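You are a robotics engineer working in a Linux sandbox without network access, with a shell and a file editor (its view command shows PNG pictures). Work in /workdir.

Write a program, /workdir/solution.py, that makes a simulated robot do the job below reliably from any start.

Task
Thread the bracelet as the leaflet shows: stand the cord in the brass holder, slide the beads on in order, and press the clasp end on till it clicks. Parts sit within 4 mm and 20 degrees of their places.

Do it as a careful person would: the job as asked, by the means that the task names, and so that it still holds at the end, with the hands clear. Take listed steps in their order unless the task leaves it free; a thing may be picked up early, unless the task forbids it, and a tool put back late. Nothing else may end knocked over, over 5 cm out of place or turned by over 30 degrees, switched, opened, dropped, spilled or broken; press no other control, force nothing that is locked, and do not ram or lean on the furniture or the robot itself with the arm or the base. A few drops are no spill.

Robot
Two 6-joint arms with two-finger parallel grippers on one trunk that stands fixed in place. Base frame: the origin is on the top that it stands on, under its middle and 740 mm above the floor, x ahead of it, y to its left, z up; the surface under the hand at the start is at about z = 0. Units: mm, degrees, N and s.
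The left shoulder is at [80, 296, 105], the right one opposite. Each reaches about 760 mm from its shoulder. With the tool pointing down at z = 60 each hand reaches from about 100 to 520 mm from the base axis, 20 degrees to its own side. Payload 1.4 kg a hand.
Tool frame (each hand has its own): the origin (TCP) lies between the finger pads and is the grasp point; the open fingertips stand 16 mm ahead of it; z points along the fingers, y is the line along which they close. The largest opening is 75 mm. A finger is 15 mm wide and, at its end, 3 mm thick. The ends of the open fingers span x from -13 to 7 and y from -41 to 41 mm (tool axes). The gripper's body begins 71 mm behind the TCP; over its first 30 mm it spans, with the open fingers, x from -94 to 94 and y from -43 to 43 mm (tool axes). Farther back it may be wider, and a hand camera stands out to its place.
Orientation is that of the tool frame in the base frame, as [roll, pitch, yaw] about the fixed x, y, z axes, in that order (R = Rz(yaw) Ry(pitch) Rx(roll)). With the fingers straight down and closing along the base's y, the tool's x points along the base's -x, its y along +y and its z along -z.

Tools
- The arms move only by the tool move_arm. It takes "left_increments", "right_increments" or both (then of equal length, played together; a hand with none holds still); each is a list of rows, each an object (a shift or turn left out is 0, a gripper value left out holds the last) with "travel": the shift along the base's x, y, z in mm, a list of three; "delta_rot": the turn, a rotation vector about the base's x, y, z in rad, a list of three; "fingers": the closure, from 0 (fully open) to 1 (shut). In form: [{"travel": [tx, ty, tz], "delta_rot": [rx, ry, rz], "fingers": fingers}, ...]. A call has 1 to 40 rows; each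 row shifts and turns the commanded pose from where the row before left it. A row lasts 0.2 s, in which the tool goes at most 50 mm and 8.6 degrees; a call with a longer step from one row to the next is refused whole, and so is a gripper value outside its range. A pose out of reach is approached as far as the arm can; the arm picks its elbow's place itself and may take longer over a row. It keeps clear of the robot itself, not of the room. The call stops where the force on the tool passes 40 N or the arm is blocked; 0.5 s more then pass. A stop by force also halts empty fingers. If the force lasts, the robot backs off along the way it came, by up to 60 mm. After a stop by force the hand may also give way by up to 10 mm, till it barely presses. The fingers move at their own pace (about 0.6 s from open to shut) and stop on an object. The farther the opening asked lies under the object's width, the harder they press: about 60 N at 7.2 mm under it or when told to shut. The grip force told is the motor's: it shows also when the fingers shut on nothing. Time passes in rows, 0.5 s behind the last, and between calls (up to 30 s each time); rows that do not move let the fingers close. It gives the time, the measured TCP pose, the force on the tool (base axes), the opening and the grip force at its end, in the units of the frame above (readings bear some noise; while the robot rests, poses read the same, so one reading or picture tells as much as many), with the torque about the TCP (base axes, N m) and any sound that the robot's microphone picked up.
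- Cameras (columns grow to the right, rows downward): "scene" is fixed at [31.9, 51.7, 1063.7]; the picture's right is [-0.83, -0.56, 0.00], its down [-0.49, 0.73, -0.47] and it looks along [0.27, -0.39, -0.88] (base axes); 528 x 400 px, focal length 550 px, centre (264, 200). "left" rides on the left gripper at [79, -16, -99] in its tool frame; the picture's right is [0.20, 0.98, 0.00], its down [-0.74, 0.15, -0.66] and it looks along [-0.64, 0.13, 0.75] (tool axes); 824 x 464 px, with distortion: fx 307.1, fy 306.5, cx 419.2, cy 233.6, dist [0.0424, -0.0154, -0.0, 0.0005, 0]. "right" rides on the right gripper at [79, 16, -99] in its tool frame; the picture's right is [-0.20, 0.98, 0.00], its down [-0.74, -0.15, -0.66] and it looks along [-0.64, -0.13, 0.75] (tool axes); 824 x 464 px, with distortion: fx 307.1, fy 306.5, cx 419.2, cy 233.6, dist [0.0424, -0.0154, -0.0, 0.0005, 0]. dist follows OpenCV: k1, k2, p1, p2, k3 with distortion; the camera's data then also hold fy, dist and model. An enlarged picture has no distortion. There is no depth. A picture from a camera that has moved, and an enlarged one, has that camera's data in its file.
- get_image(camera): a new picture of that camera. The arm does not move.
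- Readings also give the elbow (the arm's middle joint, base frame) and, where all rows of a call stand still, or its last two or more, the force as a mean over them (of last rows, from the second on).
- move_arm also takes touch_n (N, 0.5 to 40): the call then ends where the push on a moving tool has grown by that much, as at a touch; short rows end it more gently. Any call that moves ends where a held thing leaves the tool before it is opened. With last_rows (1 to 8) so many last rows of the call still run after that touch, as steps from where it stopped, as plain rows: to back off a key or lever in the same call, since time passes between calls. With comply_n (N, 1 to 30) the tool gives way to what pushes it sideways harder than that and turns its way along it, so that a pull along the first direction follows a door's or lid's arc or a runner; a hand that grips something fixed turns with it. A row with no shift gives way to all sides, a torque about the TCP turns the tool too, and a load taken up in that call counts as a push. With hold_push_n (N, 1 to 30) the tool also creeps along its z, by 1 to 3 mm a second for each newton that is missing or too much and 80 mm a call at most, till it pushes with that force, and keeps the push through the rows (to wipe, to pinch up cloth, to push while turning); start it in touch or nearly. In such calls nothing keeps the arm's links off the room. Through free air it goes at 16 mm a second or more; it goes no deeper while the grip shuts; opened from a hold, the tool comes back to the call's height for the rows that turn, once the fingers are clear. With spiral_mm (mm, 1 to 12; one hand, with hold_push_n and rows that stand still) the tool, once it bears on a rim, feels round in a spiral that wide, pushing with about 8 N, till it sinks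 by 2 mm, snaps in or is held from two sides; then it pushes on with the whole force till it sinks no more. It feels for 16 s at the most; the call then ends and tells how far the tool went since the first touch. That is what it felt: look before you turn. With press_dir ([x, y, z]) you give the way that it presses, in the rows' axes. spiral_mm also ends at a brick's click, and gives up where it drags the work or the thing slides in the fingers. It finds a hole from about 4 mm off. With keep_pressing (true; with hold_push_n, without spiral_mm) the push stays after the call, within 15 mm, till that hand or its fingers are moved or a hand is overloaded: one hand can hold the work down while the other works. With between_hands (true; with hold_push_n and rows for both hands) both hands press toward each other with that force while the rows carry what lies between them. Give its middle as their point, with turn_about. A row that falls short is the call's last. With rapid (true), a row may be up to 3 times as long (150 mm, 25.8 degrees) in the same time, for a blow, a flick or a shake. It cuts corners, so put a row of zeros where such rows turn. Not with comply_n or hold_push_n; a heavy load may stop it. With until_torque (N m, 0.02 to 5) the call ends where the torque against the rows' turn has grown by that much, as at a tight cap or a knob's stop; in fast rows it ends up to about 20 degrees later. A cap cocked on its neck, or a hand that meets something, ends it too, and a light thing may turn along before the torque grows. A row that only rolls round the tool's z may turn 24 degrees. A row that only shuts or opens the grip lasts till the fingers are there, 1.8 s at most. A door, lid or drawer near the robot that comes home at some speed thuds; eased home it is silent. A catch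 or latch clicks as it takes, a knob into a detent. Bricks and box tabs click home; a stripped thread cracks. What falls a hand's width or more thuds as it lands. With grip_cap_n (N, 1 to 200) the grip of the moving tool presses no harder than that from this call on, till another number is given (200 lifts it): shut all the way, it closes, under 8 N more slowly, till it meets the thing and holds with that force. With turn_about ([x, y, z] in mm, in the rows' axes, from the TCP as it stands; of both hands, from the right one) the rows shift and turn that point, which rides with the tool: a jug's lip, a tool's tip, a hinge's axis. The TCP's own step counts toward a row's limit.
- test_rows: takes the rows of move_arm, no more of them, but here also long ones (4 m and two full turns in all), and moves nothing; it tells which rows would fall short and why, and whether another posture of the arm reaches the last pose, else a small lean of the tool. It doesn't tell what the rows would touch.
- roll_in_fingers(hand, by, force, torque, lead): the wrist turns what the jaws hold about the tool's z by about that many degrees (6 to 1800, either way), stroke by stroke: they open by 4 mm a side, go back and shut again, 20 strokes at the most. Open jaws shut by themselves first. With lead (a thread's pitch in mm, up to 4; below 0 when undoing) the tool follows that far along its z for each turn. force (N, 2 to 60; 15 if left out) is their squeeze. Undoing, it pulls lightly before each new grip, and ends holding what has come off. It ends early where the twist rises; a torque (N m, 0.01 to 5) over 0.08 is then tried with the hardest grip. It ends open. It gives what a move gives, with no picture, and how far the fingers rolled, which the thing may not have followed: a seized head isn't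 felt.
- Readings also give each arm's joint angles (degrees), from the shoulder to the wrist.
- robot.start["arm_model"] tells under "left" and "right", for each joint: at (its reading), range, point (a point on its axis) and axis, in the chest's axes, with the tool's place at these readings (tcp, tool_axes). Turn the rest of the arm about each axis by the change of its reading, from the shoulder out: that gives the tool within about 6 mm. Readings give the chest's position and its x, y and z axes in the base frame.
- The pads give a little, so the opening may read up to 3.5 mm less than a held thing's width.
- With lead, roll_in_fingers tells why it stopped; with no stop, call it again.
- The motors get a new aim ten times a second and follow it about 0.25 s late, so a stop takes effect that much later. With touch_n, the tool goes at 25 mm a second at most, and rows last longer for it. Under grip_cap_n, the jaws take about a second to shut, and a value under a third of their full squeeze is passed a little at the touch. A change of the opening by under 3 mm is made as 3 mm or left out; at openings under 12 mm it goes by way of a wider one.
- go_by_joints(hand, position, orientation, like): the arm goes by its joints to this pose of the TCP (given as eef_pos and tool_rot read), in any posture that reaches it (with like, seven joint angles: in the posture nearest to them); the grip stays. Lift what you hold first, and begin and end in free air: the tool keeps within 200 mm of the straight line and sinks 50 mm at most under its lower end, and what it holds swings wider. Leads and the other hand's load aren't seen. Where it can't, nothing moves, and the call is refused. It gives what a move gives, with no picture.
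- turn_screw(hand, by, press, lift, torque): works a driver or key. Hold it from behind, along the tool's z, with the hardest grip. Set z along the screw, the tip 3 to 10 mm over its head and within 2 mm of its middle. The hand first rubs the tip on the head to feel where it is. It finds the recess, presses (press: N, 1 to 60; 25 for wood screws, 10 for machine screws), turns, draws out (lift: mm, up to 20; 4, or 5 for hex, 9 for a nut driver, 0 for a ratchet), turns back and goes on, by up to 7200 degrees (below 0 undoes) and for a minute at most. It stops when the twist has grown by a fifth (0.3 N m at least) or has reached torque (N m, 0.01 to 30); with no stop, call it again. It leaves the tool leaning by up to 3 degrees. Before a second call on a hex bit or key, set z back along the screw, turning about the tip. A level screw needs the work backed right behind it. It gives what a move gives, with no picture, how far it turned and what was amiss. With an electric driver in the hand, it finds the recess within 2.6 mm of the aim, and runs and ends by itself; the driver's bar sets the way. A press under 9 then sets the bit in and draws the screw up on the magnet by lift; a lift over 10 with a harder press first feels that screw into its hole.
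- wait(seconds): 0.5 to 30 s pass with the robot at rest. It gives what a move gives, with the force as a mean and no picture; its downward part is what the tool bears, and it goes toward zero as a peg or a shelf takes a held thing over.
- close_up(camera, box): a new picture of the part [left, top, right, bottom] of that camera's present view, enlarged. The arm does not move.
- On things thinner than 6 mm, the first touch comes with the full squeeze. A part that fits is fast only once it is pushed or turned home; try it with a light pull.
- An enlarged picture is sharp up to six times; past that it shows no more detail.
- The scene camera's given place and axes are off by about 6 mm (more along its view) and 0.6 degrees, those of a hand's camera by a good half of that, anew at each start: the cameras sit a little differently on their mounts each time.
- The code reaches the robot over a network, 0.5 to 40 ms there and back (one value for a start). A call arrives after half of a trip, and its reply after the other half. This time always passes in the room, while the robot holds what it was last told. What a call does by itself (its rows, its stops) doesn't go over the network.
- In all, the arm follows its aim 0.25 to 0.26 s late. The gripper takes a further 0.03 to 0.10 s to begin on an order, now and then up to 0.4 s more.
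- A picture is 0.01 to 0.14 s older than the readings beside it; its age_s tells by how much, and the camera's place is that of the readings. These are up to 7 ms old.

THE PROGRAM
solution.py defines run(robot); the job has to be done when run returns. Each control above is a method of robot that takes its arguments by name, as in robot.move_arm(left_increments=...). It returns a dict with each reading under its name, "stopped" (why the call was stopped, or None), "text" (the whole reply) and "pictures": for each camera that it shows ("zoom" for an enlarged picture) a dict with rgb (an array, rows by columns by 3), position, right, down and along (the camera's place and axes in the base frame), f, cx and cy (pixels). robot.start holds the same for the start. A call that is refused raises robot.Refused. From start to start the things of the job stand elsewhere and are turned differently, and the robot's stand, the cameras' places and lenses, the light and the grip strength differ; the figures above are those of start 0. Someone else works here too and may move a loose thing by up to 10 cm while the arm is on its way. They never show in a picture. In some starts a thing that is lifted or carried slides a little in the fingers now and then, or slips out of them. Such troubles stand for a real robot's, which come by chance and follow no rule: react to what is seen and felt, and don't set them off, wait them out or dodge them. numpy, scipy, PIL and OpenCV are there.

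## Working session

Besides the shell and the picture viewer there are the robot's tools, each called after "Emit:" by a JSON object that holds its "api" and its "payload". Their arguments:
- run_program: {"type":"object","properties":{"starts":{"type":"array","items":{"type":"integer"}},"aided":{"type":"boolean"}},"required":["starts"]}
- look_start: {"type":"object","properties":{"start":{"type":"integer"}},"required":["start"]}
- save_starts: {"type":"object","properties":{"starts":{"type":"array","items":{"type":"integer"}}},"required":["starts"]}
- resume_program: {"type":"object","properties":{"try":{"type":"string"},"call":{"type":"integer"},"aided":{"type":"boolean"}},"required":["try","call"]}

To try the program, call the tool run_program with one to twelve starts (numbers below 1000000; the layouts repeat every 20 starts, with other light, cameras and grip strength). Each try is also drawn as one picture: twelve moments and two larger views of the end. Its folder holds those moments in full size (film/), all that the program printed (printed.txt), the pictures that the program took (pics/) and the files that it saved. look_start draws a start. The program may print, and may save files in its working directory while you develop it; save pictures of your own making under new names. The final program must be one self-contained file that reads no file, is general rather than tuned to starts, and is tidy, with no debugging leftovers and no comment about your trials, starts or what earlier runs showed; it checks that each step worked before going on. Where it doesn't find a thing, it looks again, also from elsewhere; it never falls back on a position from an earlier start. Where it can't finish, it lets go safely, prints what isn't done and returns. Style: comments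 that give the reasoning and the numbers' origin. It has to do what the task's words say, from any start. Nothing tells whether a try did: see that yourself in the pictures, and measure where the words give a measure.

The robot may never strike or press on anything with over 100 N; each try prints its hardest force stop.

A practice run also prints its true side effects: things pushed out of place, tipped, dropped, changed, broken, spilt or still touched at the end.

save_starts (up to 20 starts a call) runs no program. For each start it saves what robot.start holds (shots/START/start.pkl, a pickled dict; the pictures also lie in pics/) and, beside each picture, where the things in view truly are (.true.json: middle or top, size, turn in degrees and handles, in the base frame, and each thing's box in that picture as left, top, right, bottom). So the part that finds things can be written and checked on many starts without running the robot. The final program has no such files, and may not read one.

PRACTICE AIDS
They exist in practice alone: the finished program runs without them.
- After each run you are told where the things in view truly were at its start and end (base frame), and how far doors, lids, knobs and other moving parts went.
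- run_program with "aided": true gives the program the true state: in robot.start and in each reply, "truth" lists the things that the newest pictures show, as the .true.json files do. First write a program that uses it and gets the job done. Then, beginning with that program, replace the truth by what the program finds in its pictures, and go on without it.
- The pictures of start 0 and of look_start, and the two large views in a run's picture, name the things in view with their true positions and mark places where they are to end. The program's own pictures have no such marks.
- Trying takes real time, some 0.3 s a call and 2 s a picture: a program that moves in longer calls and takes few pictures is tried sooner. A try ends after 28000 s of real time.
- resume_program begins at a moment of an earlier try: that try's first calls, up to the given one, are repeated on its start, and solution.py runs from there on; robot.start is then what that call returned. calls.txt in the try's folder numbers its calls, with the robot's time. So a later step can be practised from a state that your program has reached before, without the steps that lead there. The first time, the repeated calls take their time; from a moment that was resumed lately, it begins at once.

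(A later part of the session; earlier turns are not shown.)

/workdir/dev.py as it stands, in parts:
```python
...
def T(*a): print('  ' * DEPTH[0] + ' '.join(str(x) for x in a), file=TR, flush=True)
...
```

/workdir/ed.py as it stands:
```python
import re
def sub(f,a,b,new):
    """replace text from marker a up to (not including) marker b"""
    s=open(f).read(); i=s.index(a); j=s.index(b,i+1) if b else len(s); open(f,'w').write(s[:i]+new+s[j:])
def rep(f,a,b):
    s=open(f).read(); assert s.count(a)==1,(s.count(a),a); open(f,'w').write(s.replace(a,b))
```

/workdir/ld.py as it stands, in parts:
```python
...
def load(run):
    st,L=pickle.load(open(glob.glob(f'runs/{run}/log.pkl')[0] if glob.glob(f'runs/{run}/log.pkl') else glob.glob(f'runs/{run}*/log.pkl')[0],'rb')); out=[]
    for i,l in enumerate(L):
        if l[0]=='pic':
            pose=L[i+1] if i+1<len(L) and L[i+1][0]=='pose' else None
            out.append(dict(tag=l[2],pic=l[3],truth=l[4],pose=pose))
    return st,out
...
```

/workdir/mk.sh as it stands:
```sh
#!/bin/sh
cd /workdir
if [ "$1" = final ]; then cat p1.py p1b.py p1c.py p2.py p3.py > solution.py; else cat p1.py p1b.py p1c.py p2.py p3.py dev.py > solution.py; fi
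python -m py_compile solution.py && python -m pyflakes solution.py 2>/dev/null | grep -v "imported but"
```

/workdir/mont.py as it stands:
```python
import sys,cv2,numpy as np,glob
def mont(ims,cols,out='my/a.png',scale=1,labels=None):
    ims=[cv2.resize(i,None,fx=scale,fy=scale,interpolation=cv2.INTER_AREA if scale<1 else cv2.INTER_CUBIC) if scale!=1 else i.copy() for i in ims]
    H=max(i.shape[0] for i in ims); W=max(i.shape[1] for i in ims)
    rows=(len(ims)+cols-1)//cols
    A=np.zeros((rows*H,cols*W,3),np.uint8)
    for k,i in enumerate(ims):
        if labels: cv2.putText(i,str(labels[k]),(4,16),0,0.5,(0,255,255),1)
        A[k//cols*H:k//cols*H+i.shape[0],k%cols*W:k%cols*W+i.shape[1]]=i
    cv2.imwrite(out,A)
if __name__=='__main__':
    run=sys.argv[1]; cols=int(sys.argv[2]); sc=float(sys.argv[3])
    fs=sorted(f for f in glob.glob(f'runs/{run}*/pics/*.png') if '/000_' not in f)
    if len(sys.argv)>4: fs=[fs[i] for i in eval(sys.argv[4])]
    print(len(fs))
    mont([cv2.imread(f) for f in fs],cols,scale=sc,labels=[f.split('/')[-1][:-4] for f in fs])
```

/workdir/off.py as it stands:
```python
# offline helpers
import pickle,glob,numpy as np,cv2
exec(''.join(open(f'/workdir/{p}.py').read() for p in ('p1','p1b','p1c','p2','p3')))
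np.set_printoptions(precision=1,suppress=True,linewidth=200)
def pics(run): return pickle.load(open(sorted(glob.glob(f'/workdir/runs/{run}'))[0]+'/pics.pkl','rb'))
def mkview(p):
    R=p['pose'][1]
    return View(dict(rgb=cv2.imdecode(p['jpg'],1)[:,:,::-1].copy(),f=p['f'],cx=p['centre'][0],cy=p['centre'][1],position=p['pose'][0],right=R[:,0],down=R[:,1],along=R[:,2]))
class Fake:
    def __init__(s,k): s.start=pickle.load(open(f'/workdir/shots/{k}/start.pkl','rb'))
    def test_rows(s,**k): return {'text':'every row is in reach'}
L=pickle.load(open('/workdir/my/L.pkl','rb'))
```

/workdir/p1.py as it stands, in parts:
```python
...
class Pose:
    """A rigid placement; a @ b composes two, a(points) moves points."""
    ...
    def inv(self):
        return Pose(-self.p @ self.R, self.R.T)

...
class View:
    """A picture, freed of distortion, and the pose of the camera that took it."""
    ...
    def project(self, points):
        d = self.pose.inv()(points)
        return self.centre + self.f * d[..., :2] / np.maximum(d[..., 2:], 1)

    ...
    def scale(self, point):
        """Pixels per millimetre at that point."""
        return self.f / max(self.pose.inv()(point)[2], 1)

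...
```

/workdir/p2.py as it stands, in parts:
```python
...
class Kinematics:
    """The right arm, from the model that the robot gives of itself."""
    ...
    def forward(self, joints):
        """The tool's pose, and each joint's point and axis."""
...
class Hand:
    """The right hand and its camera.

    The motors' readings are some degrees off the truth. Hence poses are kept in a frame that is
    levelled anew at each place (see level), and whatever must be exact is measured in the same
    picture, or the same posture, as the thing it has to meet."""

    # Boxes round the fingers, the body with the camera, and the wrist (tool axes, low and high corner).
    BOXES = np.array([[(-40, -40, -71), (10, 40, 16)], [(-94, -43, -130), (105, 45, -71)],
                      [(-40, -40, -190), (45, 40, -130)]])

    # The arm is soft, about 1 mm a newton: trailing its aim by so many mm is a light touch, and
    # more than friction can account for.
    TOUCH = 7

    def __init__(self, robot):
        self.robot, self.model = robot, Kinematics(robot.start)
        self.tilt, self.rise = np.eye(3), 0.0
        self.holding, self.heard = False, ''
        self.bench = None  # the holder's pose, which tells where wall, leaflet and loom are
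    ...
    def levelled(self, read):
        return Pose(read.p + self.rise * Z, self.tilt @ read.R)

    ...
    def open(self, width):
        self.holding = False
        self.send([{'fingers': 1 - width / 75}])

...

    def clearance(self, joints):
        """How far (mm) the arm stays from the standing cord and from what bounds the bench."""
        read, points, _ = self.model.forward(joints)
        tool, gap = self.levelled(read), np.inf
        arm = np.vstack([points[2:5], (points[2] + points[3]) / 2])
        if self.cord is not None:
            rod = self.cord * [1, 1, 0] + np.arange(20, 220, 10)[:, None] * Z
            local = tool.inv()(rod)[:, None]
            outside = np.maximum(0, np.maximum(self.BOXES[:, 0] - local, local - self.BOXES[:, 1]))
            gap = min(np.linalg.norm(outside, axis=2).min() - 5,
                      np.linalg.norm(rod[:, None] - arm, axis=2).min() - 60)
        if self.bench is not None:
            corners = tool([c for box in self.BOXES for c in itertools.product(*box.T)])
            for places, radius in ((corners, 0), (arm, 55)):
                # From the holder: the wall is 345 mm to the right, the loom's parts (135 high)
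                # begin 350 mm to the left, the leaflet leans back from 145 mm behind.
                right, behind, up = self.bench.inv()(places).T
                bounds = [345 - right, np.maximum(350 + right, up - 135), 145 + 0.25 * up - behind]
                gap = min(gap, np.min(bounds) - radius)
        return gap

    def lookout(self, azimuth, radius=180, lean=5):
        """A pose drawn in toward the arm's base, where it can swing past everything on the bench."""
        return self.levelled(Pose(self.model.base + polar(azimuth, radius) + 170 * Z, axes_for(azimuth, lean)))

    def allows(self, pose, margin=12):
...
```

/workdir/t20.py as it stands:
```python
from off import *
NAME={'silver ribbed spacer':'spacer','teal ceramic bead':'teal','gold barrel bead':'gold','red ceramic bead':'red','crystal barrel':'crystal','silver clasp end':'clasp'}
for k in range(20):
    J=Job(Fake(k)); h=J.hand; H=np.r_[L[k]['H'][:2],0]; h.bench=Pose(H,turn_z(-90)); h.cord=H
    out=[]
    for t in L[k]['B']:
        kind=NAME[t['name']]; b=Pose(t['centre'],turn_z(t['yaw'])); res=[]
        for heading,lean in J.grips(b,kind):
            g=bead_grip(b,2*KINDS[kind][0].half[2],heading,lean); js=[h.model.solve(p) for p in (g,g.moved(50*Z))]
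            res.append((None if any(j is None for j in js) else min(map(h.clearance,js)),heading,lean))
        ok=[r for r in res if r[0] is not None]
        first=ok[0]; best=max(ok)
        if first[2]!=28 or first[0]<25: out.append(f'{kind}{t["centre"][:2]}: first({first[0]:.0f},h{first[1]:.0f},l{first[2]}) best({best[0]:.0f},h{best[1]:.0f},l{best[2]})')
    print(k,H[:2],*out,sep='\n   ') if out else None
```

Emit:
{"api": "run_program", "payload": {"starts": [14], "aided": true}}

```text
start 14: the program ran to its end; ended at 21 s after 17 calls; force stops 0; side effects: none; picture: runs/017_start14/film.png
truly, at the start (base frame, mm): teal ceramic bead middle [323.0, -455.0, 11.0], turned -62.0 degrees; red ceramic bead middle [359.0, -426.0, 11.0], turned -33.0 degrees; crystal barrel middle [223.0, -112.0, 14.0], turned -54.0 degrees; gold barrel bead middle [265.0, -94.0, 10.0], turned -66.0 degrees; teal ceramic bead middle [331.0, -392.0, 11.0], turned -70.0 degrees; brown bracelet cord middle [394.0, -19.0, 104.0], turned -108.0 degrees; spring comb middle [367.0, 175.0, 60.0], turned -90.0 degrees; oak spacer tube middle [425.0, 175.0, 60.0], turned -90.0 degrees; plain loom side middle [432.0, 380.0, 6.0], turned -90.0 degrees; bolted loom side middle [317.0, 380.0, 61.0], turned -90.0 degrees; warp roller middle [309.0, 175.0, 72.0], turned -90.0 degrees; oak parts rack middle [367.0, 175.0, 18.0], turned -90.0 degrees; ceramic bead tray middle [314.0, -406.0, 7.0], turned -51.0 degrees; blue ceramic bead middle [296.0, -421.0, 11.0], turned -58.0 degrees; red roller knob middle [367.0, 102.0, 10.0], turned -90.0 degrees; black ratchet disc middle [432.0, 102.0, 5.0], turned -90.0 degrees
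truly, at the end (base frame, mm): teal ceramic bead middle [323.0, -455.0, 11.0], turned -62.0 degrees; red ceramic bead middle [359.0, -426.0, 11.0], turned -33.0 degrees; crystal barrel middle [223.0, -112.0, 14.0], turned -54.0 degrees; red ceramic bead middle [268.0, -387.0, 11.0], turned -54.0 degrees; gold barrel bead middle [265.0, -94.0, 10.0], turned -66.0 degrees; teal ceramic bead middle [331.0, -392.0, 11.0], turned -70.0 degrees; silver ribbed spacer middle [206.0, -71.0, 9.0], turned -50.0 degrees; brown bracelet cord middle [394.0, -19.0, 104.0], turned -108.0 degrees; silver clasp end middle [304.0, -358.0, 12.0], turned -51.0 degrees; spring comb middle [367.0, 175.0, 60.0], turned -90.0 degrees; oak spacer tube middle [425.0, 175.0, 60.0], turned -90.0 degrees; plain loom side middle [432.0, 380.0, 6.0], turned -90.0 degrees; bolted loom side middle [317.0, 380.0, 61.0], turned -90.0 degrees; warp roller middle [309.0, 175.0, 72.0], turned -90.0 degrees; oak parts rack middle [367.0, 175.0, 18.0], turned -90.0 degrees; red roller knob middle [367.0, 102.0, 10.0], turned -90.0 degrees
[ 117.  -229.8 1053.9]
True
True
True
True
False
True
```

```bash
cd /workdir && ./mk.sh; cat > t21.py <<'E'
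from off import *
from mont import mont
G=pickle.load(open('runs/017_start14/geo.pkl','rb')); K=Kinematics(Fake(14).start); ims=[]
for i in (0,1,2,3,5):
    p,hp,hR,j=G[i]; v=View(p); T=Pose(hp,hR); im=cv2.resize(v.rgb[:,:,::-1],None,fx=1.5,fy=1.5,interpolation=cv2.INTER_CUBIC); im=(255*(im/255.)**.6).astype('u1')
    P=lambda x: tuple(int(a) for a in v.project(np.array(x,float))*1.5)
    for b,col in zip(Hand.BOXES,[(0,255,0),(0,0,255),(255,0,0)]):
        C=np.array(list(itertools.product(*b.T)))
        for a,c in itertools.combinations(C,2):
            if (a!=c).sum()==1: cv2.line(im,P(T(a)),P(T(c)),col,1)
    _,pts,_=K.forward(j)
    for q in pts[2:5]: cv2.circle(im,P(q),int(55*1.5*v.scale(q)),(0,255,255),1); cv2.circle(im,P(q),3,(0,255,255),-1)
    cv2.circle(im,P(T([79,16,-99])),3,(255,0,255),-1)
    ims.append(im)
    if i==0: print(T.inv()(pts))
mont(ims,3,scale=.62)
E
python t21.py
```

```text
[[ 249.6   -0.2   -2.6]
 [ 229.7   -0.1  -43.6]
 [ 199.4    0.4 -305.9]
 [ -44.     0.2 -240. ]
 [ -83.5    0.1 -166.1]
 [ -44.1    0.1 -130.7]]
```

View /workdir/my/a.png

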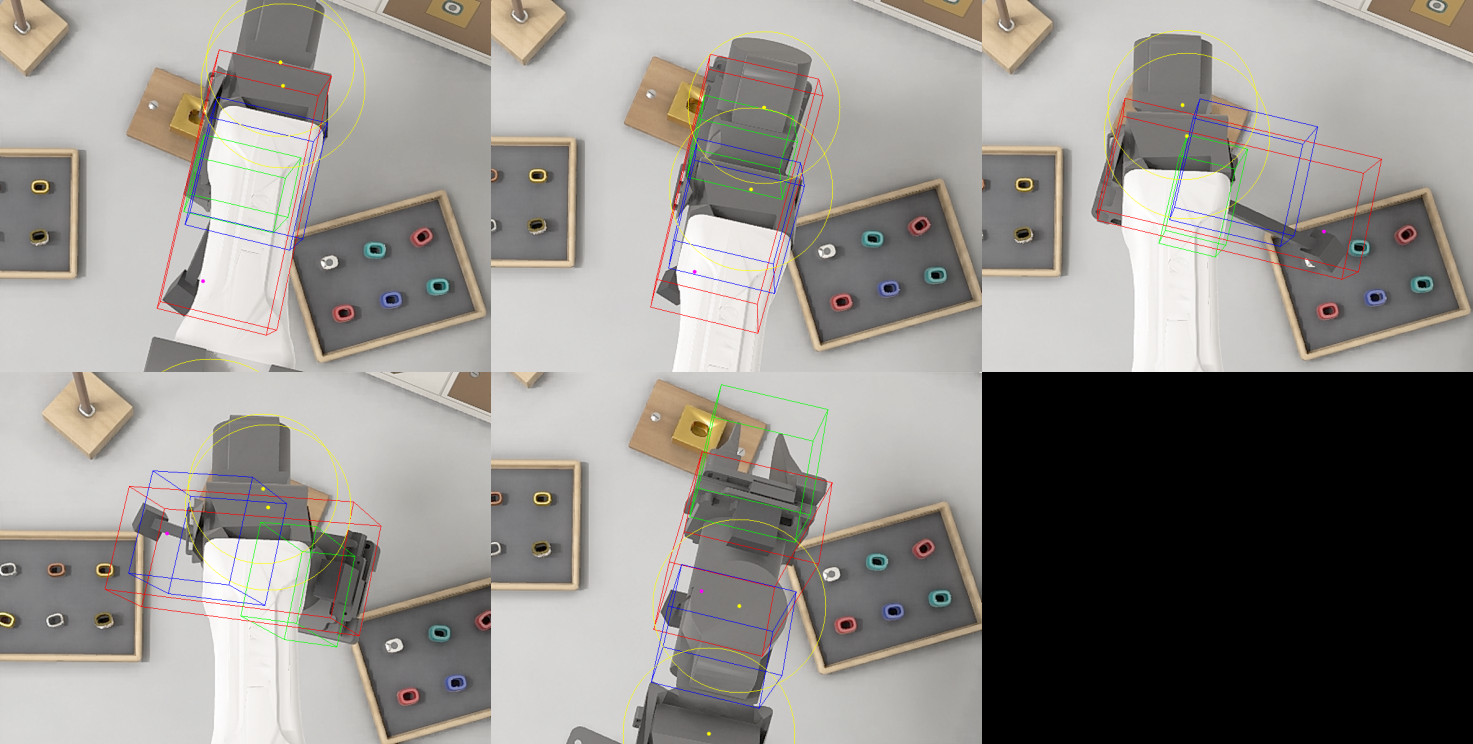

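```bash
cd /workdir
python - <<'E'
from ed import *
sub('p2.py','    # Boxes round the fingers','    # The arm is soft','''    # Boxes round the fingers, the body and the camera (tool axes, low and high corner).
    BOXES = np.array([[(-40, -40, -71), (10, 40, 16)], [(-94, -43, -110), (10, 43, -71)],
                      [(10, 0, -125), (103, 37, -88)]])
''')
sub('p2.py','    def clearance(','    def lookout(','''    def clearance(self, joints):
        """How far (mm) the arm stays from the standing cord and from what bounds the bench."""
        read, points, axes = self.model.forward(joints)
        tool, gap = self.levelled(read), np.inf
        # Balls round the elbow, the forearm and the wrist's motors.
        outward = axes[4] * np.sign(axes[4] @ (points[4] - points[5]))
        balls = np.array([points[2], (points[2] + points[3]) / 2, points[3], points[4] + 22 * outward, points[5]])
        radii = np.array([55, 45, 45, 39, 39])
        if self.cord is not None:
            rod = self.cord * [1, 1, 0] + np.arange(20, 220, 10)[:, None] * Z
            local = tool.inv()(rod)[:, None]
            outside = np.maximum(0, np.maximum(self.BOXES[:, 0] - local, local - self.BOXES[:, 1]))
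            gap = min(np.linalg.norm(outside, axis=2).min() - 8,
                      (np.linalg.norm(rod[:, None] - balls, axis=2) - radii).min() - 12)
        if self.bench is not None:
            corners = tool([c for box in self.BOXES for c in itertools.product(*box.T)])
            for places, radius in ((corners, 0), (balls, radii)):
                # From the holder: the wall is 345 mm to the right, the loom's parts (135 high)
                # begin 350 mm to the left, the leaflet leans back from 145 mm behind.
                right, behind, up = self.bench.inv()(places).T
                bounds = [345 - right, np.maximum(350 + right, up - 135), 145 + 0.25 * up - behind]
                gap = min(gap, np.min(bounds - np.array(radius)))
        return gap

''')
E
python t20.py
```

```text
2
   [ 377. -200.]
   teal[329.0, -470.0]: first(6,h-4,l28) best(6,h-4,l28)
   red[375.0, -465.0]: first(-10,h25,l28) best(32,h25,l3)
3
   [ 377. -200.]
   red[310.0, -450.0]: first(24,h-1,l28) best(29,h-1,l-10)
4
   [ 377. -100.]
   teal[196.0, -262.0]: first(15,h-42,l28) best(83,h-42,l3)
   gold[295.0, 111.0]: first(27,h152,l3) best(50,h62,l15)
6
   [ 277. -100.]
   red[269.0, -207.0]: first(20,h-9,l28) best(56,h-9,l3)
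8
   [ 377. -200.]
   gold[273.0, 27.0]: first(20,h-22,l28) best(58,h-22,l-10)
10
   [ 377. -200.]
   red[307.0, -449.0]: first(14,h10,l28) best(47,h10,l-10)
13
   [ 377. -200.]
   gold[232.0, 19.0]: first(17,h-24,l28) best(64,h-24,l-10)
14
   [ 377. -200.]
   teal[323.0, -455.0]: first(-6,h28,l28) best(51,h28,l-10)
   red[359.0, -426.0]: first(-10,h57,l28) best(58,h-123,l28)
15
   [ 377. -200.]
   teal[403.0, -473.0]: first(-4,h10,l28) best(15,h10,l3)
   red[446.0, -456.0]: first(-8,h39,l28) best(7,h-51,l15)
16
   [ 277. -100.]
   red[367.0, -333.0]: first(8,h32,l28) best(19,h122,l-10)
19
   [ 327. -150.]
   teal[250.0, -408.0]: first(-8,h24,l28) best(47,h24,l-10)
   red[288.0, -382.0]: first(-10,h53,l28) best(47,h53,l-10)
```

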